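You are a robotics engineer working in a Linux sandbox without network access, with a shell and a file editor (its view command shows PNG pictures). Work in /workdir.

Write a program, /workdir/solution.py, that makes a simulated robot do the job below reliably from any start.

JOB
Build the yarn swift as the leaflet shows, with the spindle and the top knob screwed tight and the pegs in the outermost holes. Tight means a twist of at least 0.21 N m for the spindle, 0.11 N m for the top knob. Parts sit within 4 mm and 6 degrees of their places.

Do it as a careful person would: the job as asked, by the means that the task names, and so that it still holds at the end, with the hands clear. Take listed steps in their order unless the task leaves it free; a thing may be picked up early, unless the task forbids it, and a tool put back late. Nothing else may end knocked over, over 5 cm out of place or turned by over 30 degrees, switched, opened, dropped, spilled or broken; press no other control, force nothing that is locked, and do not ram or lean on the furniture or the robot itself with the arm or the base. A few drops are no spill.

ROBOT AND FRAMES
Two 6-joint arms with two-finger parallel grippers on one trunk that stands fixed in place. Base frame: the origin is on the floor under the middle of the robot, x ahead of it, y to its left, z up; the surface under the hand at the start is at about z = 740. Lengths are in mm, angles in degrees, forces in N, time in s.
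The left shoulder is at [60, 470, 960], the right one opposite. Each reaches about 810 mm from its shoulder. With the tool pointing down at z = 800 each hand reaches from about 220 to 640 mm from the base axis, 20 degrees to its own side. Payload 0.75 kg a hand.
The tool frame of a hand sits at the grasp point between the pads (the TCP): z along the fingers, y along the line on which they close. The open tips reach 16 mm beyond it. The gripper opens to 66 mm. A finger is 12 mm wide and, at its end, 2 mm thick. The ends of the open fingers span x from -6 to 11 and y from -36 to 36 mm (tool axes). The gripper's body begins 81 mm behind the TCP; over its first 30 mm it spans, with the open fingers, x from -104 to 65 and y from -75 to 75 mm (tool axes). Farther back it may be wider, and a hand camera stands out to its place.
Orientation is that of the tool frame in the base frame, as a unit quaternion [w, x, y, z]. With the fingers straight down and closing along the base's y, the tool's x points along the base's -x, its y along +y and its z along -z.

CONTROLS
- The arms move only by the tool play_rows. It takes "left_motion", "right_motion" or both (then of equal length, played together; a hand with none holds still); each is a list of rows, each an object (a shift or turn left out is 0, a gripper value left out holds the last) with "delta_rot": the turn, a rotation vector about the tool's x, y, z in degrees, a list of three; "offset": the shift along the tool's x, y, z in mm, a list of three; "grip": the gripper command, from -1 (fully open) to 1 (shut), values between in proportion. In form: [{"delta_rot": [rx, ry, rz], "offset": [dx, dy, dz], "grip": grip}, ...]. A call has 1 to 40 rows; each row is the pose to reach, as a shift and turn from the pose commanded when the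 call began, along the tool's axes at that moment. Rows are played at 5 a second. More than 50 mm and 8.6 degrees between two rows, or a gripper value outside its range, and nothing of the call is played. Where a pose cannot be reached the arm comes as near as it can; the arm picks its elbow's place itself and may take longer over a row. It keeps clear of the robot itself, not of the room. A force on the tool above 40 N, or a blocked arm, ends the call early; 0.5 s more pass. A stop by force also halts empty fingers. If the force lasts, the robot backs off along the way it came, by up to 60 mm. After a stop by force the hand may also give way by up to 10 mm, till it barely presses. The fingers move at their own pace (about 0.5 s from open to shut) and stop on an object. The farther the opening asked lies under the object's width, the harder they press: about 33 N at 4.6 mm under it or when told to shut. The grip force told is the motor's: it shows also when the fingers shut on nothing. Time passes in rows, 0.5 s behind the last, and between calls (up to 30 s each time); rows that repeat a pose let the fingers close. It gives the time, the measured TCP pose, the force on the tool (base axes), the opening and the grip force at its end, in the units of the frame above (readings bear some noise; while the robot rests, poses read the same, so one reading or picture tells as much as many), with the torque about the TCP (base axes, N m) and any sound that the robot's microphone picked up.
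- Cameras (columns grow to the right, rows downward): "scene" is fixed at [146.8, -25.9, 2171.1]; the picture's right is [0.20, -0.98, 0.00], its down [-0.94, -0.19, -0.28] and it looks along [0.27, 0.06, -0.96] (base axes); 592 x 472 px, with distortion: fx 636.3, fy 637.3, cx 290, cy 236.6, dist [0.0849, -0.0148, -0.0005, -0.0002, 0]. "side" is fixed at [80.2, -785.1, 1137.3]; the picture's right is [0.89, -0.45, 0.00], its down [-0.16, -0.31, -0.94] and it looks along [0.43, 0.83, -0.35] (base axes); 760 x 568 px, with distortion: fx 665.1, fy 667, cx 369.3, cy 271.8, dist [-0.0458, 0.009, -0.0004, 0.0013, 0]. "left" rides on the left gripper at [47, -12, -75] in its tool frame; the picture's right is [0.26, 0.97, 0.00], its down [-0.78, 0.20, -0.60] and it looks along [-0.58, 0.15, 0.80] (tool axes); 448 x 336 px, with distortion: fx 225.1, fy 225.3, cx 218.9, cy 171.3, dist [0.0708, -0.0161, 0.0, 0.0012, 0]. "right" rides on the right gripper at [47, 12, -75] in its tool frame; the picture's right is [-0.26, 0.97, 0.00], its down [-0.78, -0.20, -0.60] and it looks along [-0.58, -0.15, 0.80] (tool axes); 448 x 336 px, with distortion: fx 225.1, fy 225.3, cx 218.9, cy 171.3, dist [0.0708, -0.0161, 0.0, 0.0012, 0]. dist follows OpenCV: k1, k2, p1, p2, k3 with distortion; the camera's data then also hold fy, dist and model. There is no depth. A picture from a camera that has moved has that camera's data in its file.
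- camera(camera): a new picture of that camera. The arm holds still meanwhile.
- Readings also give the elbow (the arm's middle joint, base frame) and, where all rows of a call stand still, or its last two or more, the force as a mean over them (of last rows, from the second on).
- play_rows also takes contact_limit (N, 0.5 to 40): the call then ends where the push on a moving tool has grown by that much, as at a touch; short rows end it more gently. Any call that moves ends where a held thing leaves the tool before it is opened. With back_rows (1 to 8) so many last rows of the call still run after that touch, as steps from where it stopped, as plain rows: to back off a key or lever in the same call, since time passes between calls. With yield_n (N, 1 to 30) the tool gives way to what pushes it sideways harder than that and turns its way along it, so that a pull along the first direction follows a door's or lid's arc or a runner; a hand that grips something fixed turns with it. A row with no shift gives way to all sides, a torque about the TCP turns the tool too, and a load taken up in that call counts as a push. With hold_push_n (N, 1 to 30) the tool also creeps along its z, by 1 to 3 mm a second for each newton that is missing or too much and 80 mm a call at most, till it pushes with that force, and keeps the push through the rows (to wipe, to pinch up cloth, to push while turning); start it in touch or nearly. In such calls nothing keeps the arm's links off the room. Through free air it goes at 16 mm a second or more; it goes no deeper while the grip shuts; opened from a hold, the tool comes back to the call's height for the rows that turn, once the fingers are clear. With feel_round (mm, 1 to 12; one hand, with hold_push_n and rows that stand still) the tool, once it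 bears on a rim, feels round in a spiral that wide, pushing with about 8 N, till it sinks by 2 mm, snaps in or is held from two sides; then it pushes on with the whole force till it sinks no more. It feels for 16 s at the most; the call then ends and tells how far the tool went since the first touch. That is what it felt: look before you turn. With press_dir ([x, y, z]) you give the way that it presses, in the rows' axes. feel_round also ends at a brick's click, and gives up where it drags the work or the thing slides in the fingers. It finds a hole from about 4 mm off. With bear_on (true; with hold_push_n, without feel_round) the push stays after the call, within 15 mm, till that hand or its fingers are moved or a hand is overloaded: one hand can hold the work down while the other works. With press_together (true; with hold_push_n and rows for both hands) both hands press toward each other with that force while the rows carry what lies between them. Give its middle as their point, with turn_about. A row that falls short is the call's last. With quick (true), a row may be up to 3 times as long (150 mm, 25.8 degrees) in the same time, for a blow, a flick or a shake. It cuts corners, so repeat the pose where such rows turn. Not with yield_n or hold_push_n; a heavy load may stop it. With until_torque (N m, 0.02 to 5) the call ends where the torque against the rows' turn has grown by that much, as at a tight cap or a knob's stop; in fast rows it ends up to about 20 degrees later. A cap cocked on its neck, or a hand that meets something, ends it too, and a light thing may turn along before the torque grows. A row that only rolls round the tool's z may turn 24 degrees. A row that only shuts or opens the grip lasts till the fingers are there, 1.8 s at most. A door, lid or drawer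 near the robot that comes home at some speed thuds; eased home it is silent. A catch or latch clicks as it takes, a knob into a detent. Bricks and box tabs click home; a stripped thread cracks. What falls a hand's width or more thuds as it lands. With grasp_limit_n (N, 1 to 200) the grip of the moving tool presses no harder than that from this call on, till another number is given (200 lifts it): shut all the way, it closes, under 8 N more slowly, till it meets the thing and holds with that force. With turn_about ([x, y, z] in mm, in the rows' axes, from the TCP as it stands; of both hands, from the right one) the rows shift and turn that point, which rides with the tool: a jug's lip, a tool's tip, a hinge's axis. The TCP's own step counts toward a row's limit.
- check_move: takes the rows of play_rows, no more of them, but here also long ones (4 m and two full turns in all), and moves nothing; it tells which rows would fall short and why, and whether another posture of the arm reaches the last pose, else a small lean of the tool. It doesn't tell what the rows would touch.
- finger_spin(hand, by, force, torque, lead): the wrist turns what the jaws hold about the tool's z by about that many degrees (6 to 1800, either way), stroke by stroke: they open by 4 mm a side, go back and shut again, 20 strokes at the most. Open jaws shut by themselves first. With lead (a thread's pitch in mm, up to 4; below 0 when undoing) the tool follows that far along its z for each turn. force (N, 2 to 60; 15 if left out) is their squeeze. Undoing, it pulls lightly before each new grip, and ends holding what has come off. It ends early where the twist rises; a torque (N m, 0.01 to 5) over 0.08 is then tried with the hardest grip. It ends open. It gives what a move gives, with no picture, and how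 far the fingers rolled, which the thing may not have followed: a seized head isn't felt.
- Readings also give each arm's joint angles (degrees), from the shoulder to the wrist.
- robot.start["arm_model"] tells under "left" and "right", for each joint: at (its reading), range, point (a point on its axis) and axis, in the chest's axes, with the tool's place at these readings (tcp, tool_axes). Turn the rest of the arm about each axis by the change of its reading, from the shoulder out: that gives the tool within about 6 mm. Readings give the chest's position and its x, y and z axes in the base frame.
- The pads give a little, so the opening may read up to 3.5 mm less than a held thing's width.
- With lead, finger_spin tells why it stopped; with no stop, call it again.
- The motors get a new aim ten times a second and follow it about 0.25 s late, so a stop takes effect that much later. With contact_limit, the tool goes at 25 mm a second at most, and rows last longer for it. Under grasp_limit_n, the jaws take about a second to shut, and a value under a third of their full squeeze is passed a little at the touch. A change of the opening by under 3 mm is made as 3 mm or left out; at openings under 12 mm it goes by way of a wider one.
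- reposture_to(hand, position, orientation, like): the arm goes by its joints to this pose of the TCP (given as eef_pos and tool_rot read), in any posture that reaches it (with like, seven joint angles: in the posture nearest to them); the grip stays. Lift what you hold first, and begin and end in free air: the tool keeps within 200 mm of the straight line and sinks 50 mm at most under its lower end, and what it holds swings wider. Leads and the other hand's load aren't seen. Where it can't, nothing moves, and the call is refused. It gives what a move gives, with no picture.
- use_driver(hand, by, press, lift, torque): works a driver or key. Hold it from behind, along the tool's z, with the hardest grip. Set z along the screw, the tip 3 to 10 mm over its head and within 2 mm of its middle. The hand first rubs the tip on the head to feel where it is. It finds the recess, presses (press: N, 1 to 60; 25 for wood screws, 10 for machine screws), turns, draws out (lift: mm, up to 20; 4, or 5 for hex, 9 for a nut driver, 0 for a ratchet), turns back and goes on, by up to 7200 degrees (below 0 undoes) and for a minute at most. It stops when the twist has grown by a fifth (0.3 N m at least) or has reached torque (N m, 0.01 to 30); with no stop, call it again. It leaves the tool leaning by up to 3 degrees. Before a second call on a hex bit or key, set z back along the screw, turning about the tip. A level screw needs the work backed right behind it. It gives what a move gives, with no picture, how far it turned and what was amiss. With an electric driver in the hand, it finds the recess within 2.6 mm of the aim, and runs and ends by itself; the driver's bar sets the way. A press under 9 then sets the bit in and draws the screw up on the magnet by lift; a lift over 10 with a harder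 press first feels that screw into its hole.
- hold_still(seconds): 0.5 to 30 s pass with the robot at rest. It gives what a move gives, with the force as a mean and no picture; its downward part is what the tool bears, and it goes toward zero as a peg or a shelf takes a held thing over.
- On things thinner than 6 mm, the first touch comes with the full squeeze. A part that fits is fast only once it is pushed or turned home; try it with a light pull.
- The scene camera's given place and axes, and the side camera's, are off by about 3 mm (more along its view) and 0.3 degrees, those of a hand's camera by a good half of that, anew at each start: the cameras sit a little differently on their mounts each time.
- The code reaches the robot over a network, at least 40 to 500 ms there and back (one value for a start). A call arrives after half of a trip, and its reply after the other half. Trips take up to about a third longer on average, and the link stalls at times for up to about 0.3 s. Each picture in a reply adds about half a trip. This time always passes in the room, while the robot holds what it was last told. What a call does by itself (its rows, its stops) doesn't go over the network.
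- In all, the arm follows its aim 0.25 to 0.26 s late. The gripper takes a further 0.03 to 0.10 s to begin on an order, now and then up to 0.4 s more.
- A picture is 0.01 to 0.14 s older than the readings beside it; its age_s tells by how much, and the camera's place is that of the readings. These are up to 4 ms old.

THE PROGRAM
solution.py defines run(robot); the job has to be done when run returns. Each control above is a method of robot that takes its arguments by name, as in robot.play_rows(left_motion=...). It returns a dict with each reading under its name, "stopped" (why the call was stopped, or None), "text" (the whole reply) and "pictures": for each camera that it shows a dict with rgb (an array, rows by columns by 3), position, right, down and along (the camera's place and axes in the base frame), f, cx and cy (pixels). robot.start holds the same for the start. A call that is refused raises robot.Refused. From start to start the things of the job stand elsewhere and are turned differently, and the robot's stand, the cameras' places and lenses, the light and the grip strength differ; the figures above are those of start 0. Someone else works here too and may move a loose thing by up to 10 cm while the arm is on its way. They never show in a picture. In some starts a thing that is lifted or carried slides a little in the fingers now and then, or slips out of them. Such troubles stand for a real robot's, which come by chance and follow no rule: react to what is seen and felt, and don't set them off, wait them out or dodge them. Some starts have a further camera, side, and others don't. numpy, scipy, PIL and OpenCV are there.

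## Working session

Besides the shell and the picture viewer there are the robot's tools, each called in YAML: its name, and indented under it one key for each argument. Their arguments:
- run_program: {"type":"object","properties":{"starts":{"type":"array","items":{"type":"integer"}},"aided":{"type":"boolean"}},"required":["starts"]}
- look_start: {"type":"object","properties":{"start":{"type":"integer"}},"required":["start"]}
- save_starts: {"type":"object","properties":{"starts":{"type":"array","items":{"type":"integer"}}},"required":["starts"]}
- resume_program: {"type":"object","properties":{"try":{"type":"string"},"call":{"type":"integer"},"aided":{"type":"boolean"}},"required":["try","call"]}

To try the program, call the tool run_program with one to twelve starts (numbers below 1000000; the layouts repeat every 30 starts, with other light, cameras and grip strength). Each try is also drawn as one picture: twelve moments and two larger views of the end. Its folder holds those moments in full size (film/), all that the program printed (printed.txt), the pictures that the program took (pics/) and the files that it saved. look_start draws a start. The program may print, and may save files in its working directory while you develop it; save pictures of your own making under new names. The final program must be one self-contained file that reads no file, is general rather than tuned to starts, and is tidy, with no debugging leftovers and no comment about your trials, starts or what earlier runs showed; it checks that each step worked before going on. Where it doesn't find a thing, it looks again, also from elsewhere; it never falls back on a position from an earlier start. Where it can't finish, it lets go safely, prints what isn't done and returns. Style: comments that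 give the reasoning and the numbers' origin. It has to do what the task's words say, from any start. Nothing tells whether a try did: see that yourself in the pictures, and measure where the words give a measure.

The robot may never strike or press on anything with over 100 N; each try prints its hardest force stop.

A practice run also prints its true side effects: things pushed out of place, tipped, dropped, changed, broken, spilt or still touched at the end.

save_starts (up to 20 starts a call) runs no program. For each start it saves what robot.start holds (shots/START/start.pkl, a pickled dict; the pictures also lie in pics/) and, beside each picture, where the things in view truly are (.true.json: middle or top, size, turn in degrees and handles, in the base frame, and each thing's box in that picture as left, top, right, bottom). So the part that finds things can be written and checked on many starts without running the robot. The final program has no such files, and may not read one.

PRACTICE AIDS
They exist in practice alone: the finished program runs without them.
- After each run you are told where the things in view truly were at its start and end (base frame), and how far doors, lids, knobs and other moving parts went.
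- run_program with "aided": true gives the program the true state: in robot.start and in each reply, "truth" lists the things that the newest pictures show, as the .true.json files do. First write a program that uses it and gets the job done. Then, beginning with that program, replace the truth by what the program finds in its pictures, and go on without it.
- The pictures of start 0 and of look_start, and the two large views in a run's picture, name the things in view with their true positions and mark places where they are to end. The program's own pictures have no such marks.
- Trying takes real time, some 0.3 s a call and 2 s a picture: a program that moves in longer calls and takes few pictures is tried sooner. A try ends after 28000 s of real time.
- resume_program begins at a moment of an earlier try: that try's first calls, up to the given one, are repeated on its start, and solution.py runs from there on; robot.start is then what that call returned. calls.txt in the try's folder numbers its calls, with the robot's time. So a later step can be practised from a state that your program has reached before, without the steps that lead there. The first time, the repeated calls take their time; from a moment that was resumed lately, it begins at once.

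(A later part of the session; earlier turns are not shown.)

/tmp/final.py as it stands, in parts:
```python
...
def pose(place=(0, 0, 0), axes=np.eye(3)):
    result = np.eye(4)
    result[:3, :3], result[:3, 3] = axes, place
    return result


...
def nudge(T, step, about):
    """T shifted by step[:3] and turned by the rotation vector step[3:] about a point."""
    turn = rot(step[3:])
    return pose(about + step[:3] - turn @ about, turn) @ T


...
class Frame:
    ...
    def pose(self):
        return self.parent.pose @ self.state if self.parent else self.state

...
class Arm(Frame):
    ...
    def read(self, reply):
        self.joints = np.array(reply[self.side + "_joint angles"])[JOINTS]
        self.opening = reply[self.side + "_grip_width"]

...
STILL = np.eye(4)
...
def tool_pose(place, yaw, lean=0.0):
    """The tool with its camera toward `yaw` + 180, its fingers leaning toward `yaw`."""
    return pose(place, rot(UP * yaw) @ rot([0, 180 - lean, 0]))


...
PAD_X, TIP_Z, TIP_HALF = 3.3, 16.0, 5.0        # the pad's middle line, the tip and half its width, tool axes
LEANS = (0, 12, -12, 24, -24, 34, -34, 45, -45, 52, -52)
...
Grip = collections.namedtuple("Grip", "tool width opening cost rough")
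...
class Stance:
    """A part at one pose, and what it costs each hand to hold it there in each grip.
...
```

```bash
cd /workdir; ls runs | tail -5; ls runs/055_start302; grep -n -i -E "lay|TROUBLE|seated|side" runs/055_start302/log.txt | head -40
```

```text
053_start309
053_start310
053_start311
054_start302
055_start302
calls.pkl
calls.txt
film
film.png
fit349_0.jpg
fit351_0.jpg
fit353_0.jpg
fit359_0.jpg
fit361_0.jpg
fit363_0.jpg
fit370_0.jpg
fit372_0.jpg
fit374_0.jpg
fit378_0.jpg
fit380_0.jpg
fit382_0.jpg
fit390_0.jpg
fit393_0.jpg
fit395_0.jpg
fit401_0.jpg
fit403_0.jpg
fit406_0.jpg
fit408_0.jpg
fit426_0.jpg
log.txt
pics
printed.txt
solution.py
state_darkarm_370.pkl
5:[349 725] lay flat dark arm 1.53 right [ 390. -100.  740.] 45.0
69:[426 844] seated dark arm [-0.08  0.   -0.51] [ 0.5  -0.39 -0.21]
```

View /workdir/runs/055_start302/film.png

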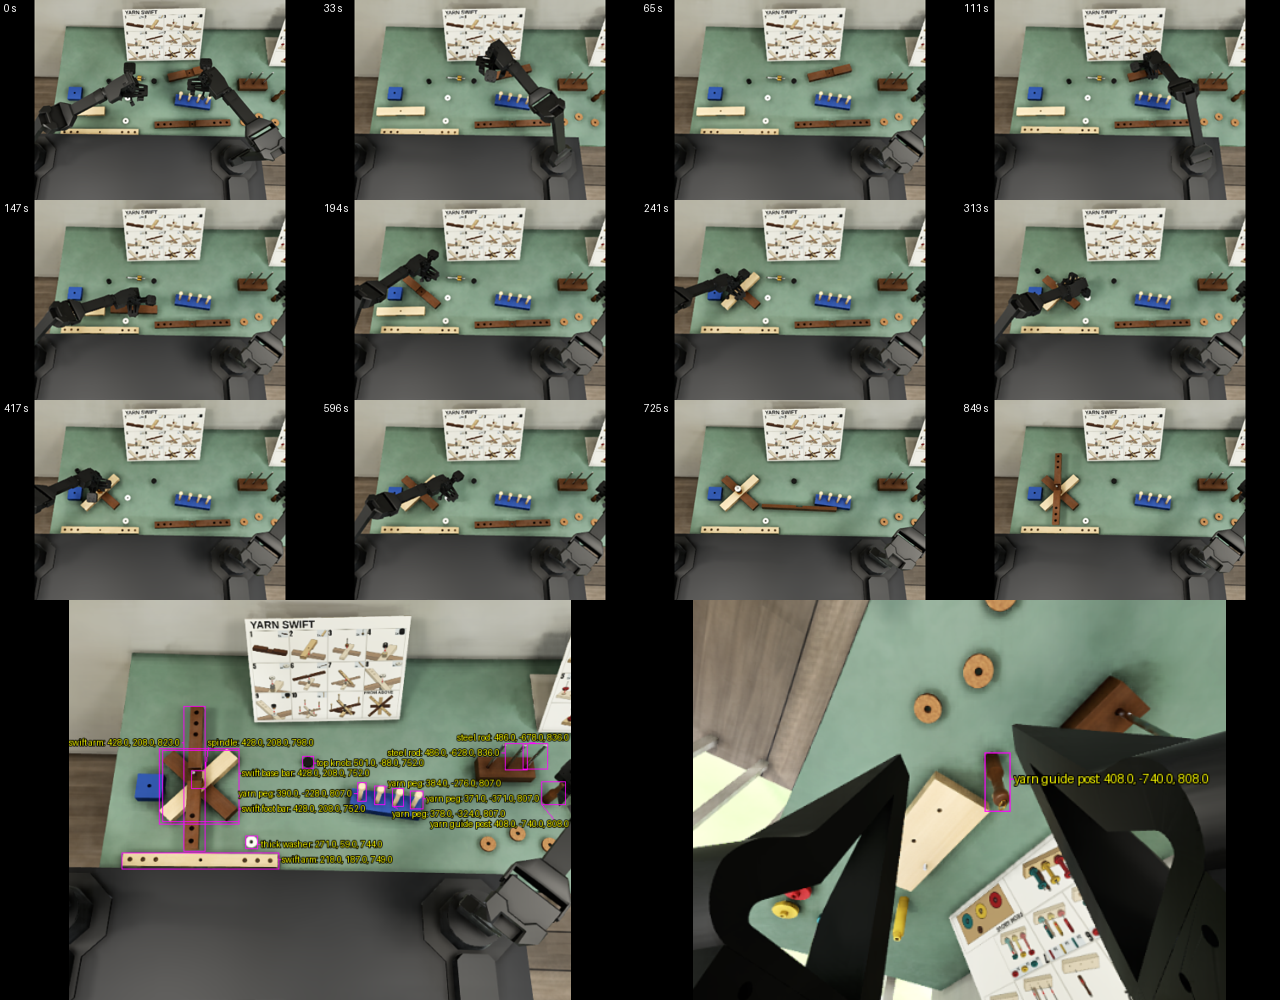

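```bash
cd /workdir; export OMP_NUM_THREADS=1 OPENBLAS_NUM_THREADS=1; python3 final.py && cp solution.py final_v4.py; md5sum solution.py final_v3.py; wc -l solution.py; grep -n -E "open\(|pickle|\.pkl|imwrite|truth" solution.py | head; cat runs/055_start302/log.txt | cut -c1-170 | head -75
```

```text
unknown set()
unused {'run'}
unused attrs set()
2573 lines; long: [(1467, 126), (1964, 128)]
19c37bcae95161df103da9069b7b130b  solution.py
3e47cc9d21998165355f1463fa1295da  final_v3.py
2572 solution.py
774:    def truth(self, q):
786:        return self.truth(self.joints)[0]
790:        result[:, self.slot] = self.truth(self.joints)[1]
803:            aim = aim @ inverse(self.truth(q - self.state[:6])[0]) @ T
983:        T = arm.truth(q)[0] if T is None else T
2261:        self.travel(arm, arm.truth(self.over_axis(arm, thing, 100 if thing.kind == "spindle" else 45, start))[0], opening)
2264:            aim = arm.truth(self.over_axis(arm, thing, height, start))[0]
[349 725] review [('dark arm', 0, 93), ('washer', 1, 11)]
[349 725] nudged [('light arm', array([-12.63,   0.98,  -0.  ])), ('base bar', array([-3.77,  0.33,  0.  ]))] blank ['dark arm']
[349 725] find dark arm True [(0.74, 0.55, array([ 338., -114.])), (0.63, 0.48, array([341., -10.])), (0.59, 0.34, array([ 340., -212.])), (0.93, 0.99, array([ 331., -114
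[349 725] find washer True [(0.76, 0.71, array([268.,  64.]))]
[349 725] lay flat dark arm 1.53 right [ 390. -100.  740.] 45.0
[351 735] explain [('dark arm', 105, 124, '')]
[351 735] explain [('dark arm', 78, 117, '')]
[351 735] sight dark arm [ 0.36  0.55 -0.  ]
[353 736] explain [('dark arm', 139, 170, '')]
[353 736] explain [('dark arm', 111, 161, 'blank')]
[353 736] sight dark arm [-0.18 -0.39 -0.  ]
[358 742] shut dark arm 8.6 9.0
[359 742] explain [('dark arm', 86, 111, '')]
[359 742] clasp [-0.18  0.    1.12] [-0.07  0.21 -0.03]
[361 744] explain [('dark arm', 110, 121, '')]
[361 744] in hand [-0.07 -0.05  0.37] [ 0.07 -0.25  0.05]
[363 751] explain [('dark arm', 103, 123, '')]
[363 751] in hand [ 0.15  0.09 -0.41] [0.07 0.27 0.02]
[367 756] down [0.81 0.73 1.61]
[370 760] explain [('dark arm', 147, 151, '')]
[370 760] sight dark arm [-1.37  1.33 -0.  ]
[370 760] SAVED darkarm_370 after call 370
[370 760] fetch dark arm inf None
[370 760] shift dark arm right 0.0 (34, 47, 0.0, False) [ 315. -115.  740.]
[372 764] explain [('dark arm', 177, 192, '')]
[372 764] sight dark arm [-0.51 -0.48  0.  ]
[374 766] explain [('dark arm', 188, 219, '')]
[374 766] sight dark arm [-0.32 -0.51  0.01]
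[377 771] shut dark arm 33.6 34
[378 771] explain [('dark arm', 174, 213, '')]
[378 771] clasp [-0.36  0.2   0.12] [-0.03 -0.13  0.27]
[380 773] explain [('dark arm', 191, 210, '')]
[380 773] in hand [0.08 0.04 0.03] [-0.14 -0.39 -0.01]
[382 776] explain [('dark arm', 166, 195, '')]
[382 776] in hand [-0.43  0.02 -0.01] [ 0.04 -0.01 -0.04]
[387 782] down [0.95 1.02 0.2 ]
[390 786] explain [('dark arm', 189, 200, '')]
[390 786] sight dark arm [1.04 2.8  0.  ]
[390 786] fetch dark arm 2.31 ('left', 24.000438618735842, (34, 47, 0.0, False))
[393 799] explain [('dark arm', 113, 128, '')]
[393 799] sight dark arm [-0.15  0.77  0.  ]
[395 801] explain [('dark arm', 137, 150, '')]
[395 801] sight dark arm [-0.07 -1.64  0.  ]
[400 807] shut dark arm 33.6 34
[401 807] explain [('dark arm', 161, 172, '')]
[401 807] clasp [-0.75  0.11 -0.23] [-0.08 -0.13  0.03]
[403 809] explain [('dark arm', 162, 173, '')]
[403 809] in hand [-0.06  0.03  0.03] [ 0.14 -0.2  -0.03]
[406 820] explain [('base bar', 65, 66, ''), ('dark arm', 115, 157, '')]
[406 820] in hand [ 1.77 -0.04  3.79] [0.17 0.28 0.03]
[407 821] lower 49 [-3.74 -2.81 48.6 ]
[408 821] explain [('base bar', 77, 79, ''), ('dark arm', 121, 160, '')]
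[408 821] in hand [ 0.01 -0.03  0.2 ] [ 0.08 -0.09 -0.04]
[409 823] lower 44 [-0.87 -1.58 43.73]
[410 824] lower 41 [-0.16 -1.11 41.9 ]
[411 825] lower 39 [ 0.25 -1.03 40.47]
[412 826] lower 49 [-1.23  1.73 48.86]
[413 827] lower 44 [-0.44  0.21 43.4 ]
[414 828] lower 41 [ 0.82  0.18 40.33]
[415 829] lower 39 [ 1.   -0.25 40.39]
[416 830] lower 49 [-0.77 -0.35 49.7 ]
[417 832] lower 44 [ 0.62  0.24 44.7 ]
[418 833] lower 41 [-0.15 -0.16 42.07]
[419 834] lower 39 [-0.26 -0.68 39.55]
[420 836] lower 30 [ 0.59 -0.94 31.21]
[421 838] lower 20 [ 0.36 -0.4  20.99]
[422 840] lower -3 [ 1.37 -1.29 -0.24]
[426 844] explain [('base bar', 226, 250, ''), ('dark arm', 111, 129, '')]
[426 844] seated dark arm [-0.08  0.   -0.51] [ 0.5  -0.39 -0.21]
[427 849] cpu 9.11
```

```bash
cd /workdir; sed -n '1465,1470p;1962,1967p' solution.py; for n in 1467 1468 1964 1965; do l=$(sed -n "${n}p" solution.py); echo "$n ${#l}"; done; cat final.py | head -60
```

```text
    (_, _, low), (_, side, high) = web.corners.min(0), web.corners.max(0)
    bite = pose([0, side - 7, (low + high) / 2], rot([-90, 0, 0]))
    return [Grip(bite @ tool_pose([0, 0, 0], yaw, pitch) @ pose([-PAD_X, 0, 7 - TIP_Z]), high - low, high - low + 16, 0, True)
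            for yaw in (0, 180) for pitch in LEANS[:5]]


            cost += Stance(self, bar, flat).ease() if cost < best[0] else 0
            for side in (1, -1) if cost < best[0] else ():
                tipped = Stance(self, bar, flat @ nudge(STILL, np.r_[0, 0, 0, -50 * side, 0, 0], np.array([0, side * half, 0])))
                price, key = start.link(tipped, best[0] - cost)
                best = min(best, (cost + price, key, tipped, flat), key=first)
        if not best[1]:
1467 126
1468 55
1964 128
1965 63
"""Writes the finished solution.py: the sources without their logging, and checks it for unused and unknown names."""
import ast,re,builtins,build,sys
lines=[l for l in build.text().split('\n') if not re.match(r'\s*(LOG|SHOW|SAVE)\(',l) and not l.endswith('# DEV')]
text='\n'.join(lines); tree=ast.parse(text)
open(sys.argv[1] if len(sys.argv)>1 else '/workdir/solution.py','w').write(text)
loads={n.id for n in ast.walk(tree) if isinstance(n,ast.Name) and isinstance(n.ctx,ast.Load)}
attrs={n.attr for n in ast.walk(tree) if isinstance(n,ast.Attribute) and isinstance(n.ctx,ast.Load)}
stores={n.id for n in ast.walk(tree) if isinstance(n,ast.Name) and not isinstance(n.ctx,ast.Load)}
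defs={n.name for n in ast.walk(tree) if isinstance(n,(ast.FunctionDef,ast.ClassDef))}
args={n.arg for n in ast.walk(tree) if isinstance(n,ast.arg)}|{n.name for n in ast.walk(tree) if isinstance(n,ast.ExceptHandler)}
imps={(a.asname or a.name) for n in ast.walk(tree) if isinstance(n,(ast.Import,ast.ImportFrom)) for a in n.names}
print('unknown',loads-stores-defs-args-imps-set(dir(builtins)))
print('unused',{d for d in stores|defs|imps if d not in loads|attrs and not d.startswith('_')})
print('unused attrs',{n.attr for n in ast.walk(tree) if isinstance(n,ast.Attribute) and isinstance(n.ctx,ast.Store)}-attrs)
for f in ast.walk(tree):
    if isinstance(f,ast.FunctionDef):
        names=[n for n in ast.walk(f) if isinstance(n,ast.Name)]
        un=({n.id for n in names if isinstance(n.ctx,ast.Store)}|{a.arg for a in f.args.args}|{h.name for h in ast.walk(f) if isinstance(h,ast.ExceptHandler) and h.name})-{n.id for n in names if isinstance(n.ctx,ast.Load)}-{'_','self'}
        if un: print(f.name,un)
print(len(lines),'lines; long:',[(i+1,len(l)) for i,l in enumerate(lines) if len(l)>125])
```

```bash
cd /workdir; export OMP_NUM_THREADS=1 OPENBLAS_NUM_THREADS=1 PYTHONPATH=.; grep -n "pitch) @ pose(\[-PAD_X, 0, 7 - TIP_Z\])" src/*.py; grep -n "tipped = Stance(self, bar, flat" src/*.py
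python3 - <<'E'
import glob
for f in glob.glob('src/*.py'):
    t=open(f).read(); o=t
    t=t.replace("""    return [Grip(bite @ tool_pose([0, 0, 0], yaw, pitch) @ pose([-PAD_X, 0, 7 - TIP_Z]), high - low, high - low + 16, 0, True)
            for yaw in (0, 180) for pitch in LEANS[:5]]""","""    thick = high - low
    return [Grip(bite @ tool_pose([0, 0, 0], yaw, pitch) @ pose([-PAD_X, 0, 7 - TIP_Z]), thick, thick + 16, 0, True)
            for yaw in (0, 180) for pitch in LEANS[:5]]""")
    t=t.replace("""                tipped = Stance(self, bar, flat @ nudge(STILL, np.r_[0, 0, 0, -50 * side, 0, 0], np.array([0, side * half, 0])))
""","""                edge = np.array([0, side * half, 0])
                tipped = Stance(self, bar, flat @ nudge(STILL, np.r_[0, 0, 0, -50 * side, 0, 0], edge))
""")
    if t!=o: open(f,'w').write(t); print('changed',f)
E
python3 final.py && cp solution.py final_v4.py; md5sum solution.py; diff final_v3.py final_v4.py
```

```text
src/g_grips.py:79:    return [Grip(bite @ tool_pose([0, 0, 0], yaw, pitch) @ pose([-PAD_X, 0, 7 - TIP_Z]), high - low, high - low + 16, 0, True)
src/h_hands.py:378:                tipped = Stance(self, bar, flat @ nudge(STILL, np.r_[0, 0, 0, -50 * side, 0, 0], np.array([0, side * half, 0])))
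changed src/g_grips.py
changed src/h_hands.py
unknown set()
unused {'run'}
unused attrs set()
2575 lines; long: []
596a1c0d4409c1ec951e09621f606658  solution.py
688,689c688,689
<         """It rests on the table, its place good to `doubt` mm; on its side it may also tip a little."""
<         tip = 0.02 if abs(world_pose[2, 2]) > 0.9 else 1.5
---
>         """It rests on the table, its place good to `doubt` mm; on its side a round thing may also tip a little."""
>         tip = 0.02 if abs(world_pose[2, 2]) > 0.9 or self.kind in BARS else 1.5
1064,1065c1064,1065
< ATTITUDES = {kind: [(STILL, 180)] for kind in BARS + ("peg block",)}
< ATTITUDES.update({"spindle block": [(STILL, 90)], "washer": [(STILL, 1)],
---
> ATTITUDES = {kind: [(STILL, 180), (resting(kind, [90, 0, 0]), 360)] for kind in BARS}
> ATTITUDES.update({"peg block": [(STILL, 180)], "spindle block": [(STILL, 90)], "washer": [(STILL, 1)],
1076a1077,1080
> def on_side(thing):
>     return thing.kind in BARS and tilt(thing.pose) > 45
> 
> 
1192c1196
<         twice = self.find(view, found, ATTITUDES[found.kind])
---
>         twice = self.find(view, found, ATTITUDES[found.kind][:1])
1456c1460,1469
<     return result
---
>     return result + (web_grips(SHAPES[kind][2]) if kind in BARS else [])
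> 
> 
> def web_grips(web):
>     """The grips on a bar that lies on its side: 14 mm deep, on the web that its notch leaves."""
>     (_, _, low), (_, side, high) = web.corners.min(0), web.corners.max(0)
>     bite = pose([0, side - 7, (low + high) / 2], rot([-90, 0, 0]))
>     thick = high - low
>     return [Grip(bite @ tool_pose([0, 0, 0], yaw, pitch) @ pose([-PAD_X, 0, 7 - TIP_Z]), thick, thick + 16, 0, True)
>             for yaw in (0, 180) for pitch in LEANS[:5]]
1635,1636c1648,1650
<             # From far, a peg's ends look alike, and of the spindle little shows but its grip.
<             turns = {"peg": [180], "spindle": [180, *range(12, 360, 12)]}.get(thing.kind, [])
---
>             # From far, a peg's ends look alike, and of the spindle little shows but its grip. A bar on its side
>             # fits well whichever way its notch faces, so both ways are always tried.
>             turns = {"peg": [180], "spindle": [180, *range(12, 360, 12)]}.get(thing.kind, [180] * on_side(thing))
1640c1654
<         if self.explain(view, [[thing]], guesses, 16, 0.75) >= least:
---
>         if self.explain(view, [[thing]], guesses, 16, np.inf if on_side(thing) else 0.75) >= least:
1690c1704,1705
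<             across = held[:3, 1] if thing.kind in BARS else unit(np.cross(held[:3, 2], np.cross([0, 1, 0], held[:3, 2])))
---
>             across = (held[:3, 1 + on_side(thing)] if thing.kind in BARS
>                       else unit(np.cross(held[:3, 2], np.cross([0, 1, 0], held[:3, 2]))))
1692c1707
<             held[1, 3] = 0
---
>             held[1, 3] = inverse(grip.tool)[1, 3] * on_side(thing)
1795c1810
<     def set_down(self, arm, goal, look=True):
---
>     def set_down(self, arm, goal, look=True, falls_to=None):
1804c1819
<         self.release(arm, None, goal, [2, 2, 0.05, 0.02, 0.02, 1.5])
---
>         self.release(arm, None, goal if falls_to is None else falls_to, [2, 2, 0.05, 0.02, 0.02, 1.5])
1850c1865
<         for distance in (20, -20, 30, -30, 45, -45):
---
>         for distance in () if on_side(bar) else (20, -20, 30, -30, 45, -45):
1942a1958,1976
>     def lay_flat(self, bar):
>         """Lower a bar that has fallen on its side onto one edge, tipped by 40 degrees; from 29 on it falls flat."""
>         self.unblock(bar)
>         start, half, best = self.resting_stance(bar), bar.solids[2].corners[:, 1].max(), (np.inf, None)
>         for cost, flat in itertools.islice(self.spots(bar, bar.centre, ()), 100):
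>             cost += Stance(self, bar, flat).ease() if cost < best[0] else 0
>             for side in (1, -1) if cost < best[0] else ():
>                 edge = np.array([0, side * half, 0])
>                 tipped = Stance(self, bar, flat @ nudge(STILL, np.r_[0, 0, 0, -50 * side, 0, 0], edge))
>                 price, key = start.link(tipped, best[0] - cost)
>                 best = min(best, (cost + price, key, tipped, flat), key=first)
>         if not best[1]:
>             raise Trouble("no hand can lay the %s flat" % bar.kind)
>         _, key, tipped, flat = best
>         self.pick(start, key)
>         self.set_down(key[0], tipped.hold(key)[1], falls_to=flat)
>         if on_side(bar):
>             raise Trouble("the %s still lies on its side" % bar.kind)
> 
2468a2503,2504
>         for bar in filter(on_side, self.loose()):
>             self.lay_flat(bar)
```

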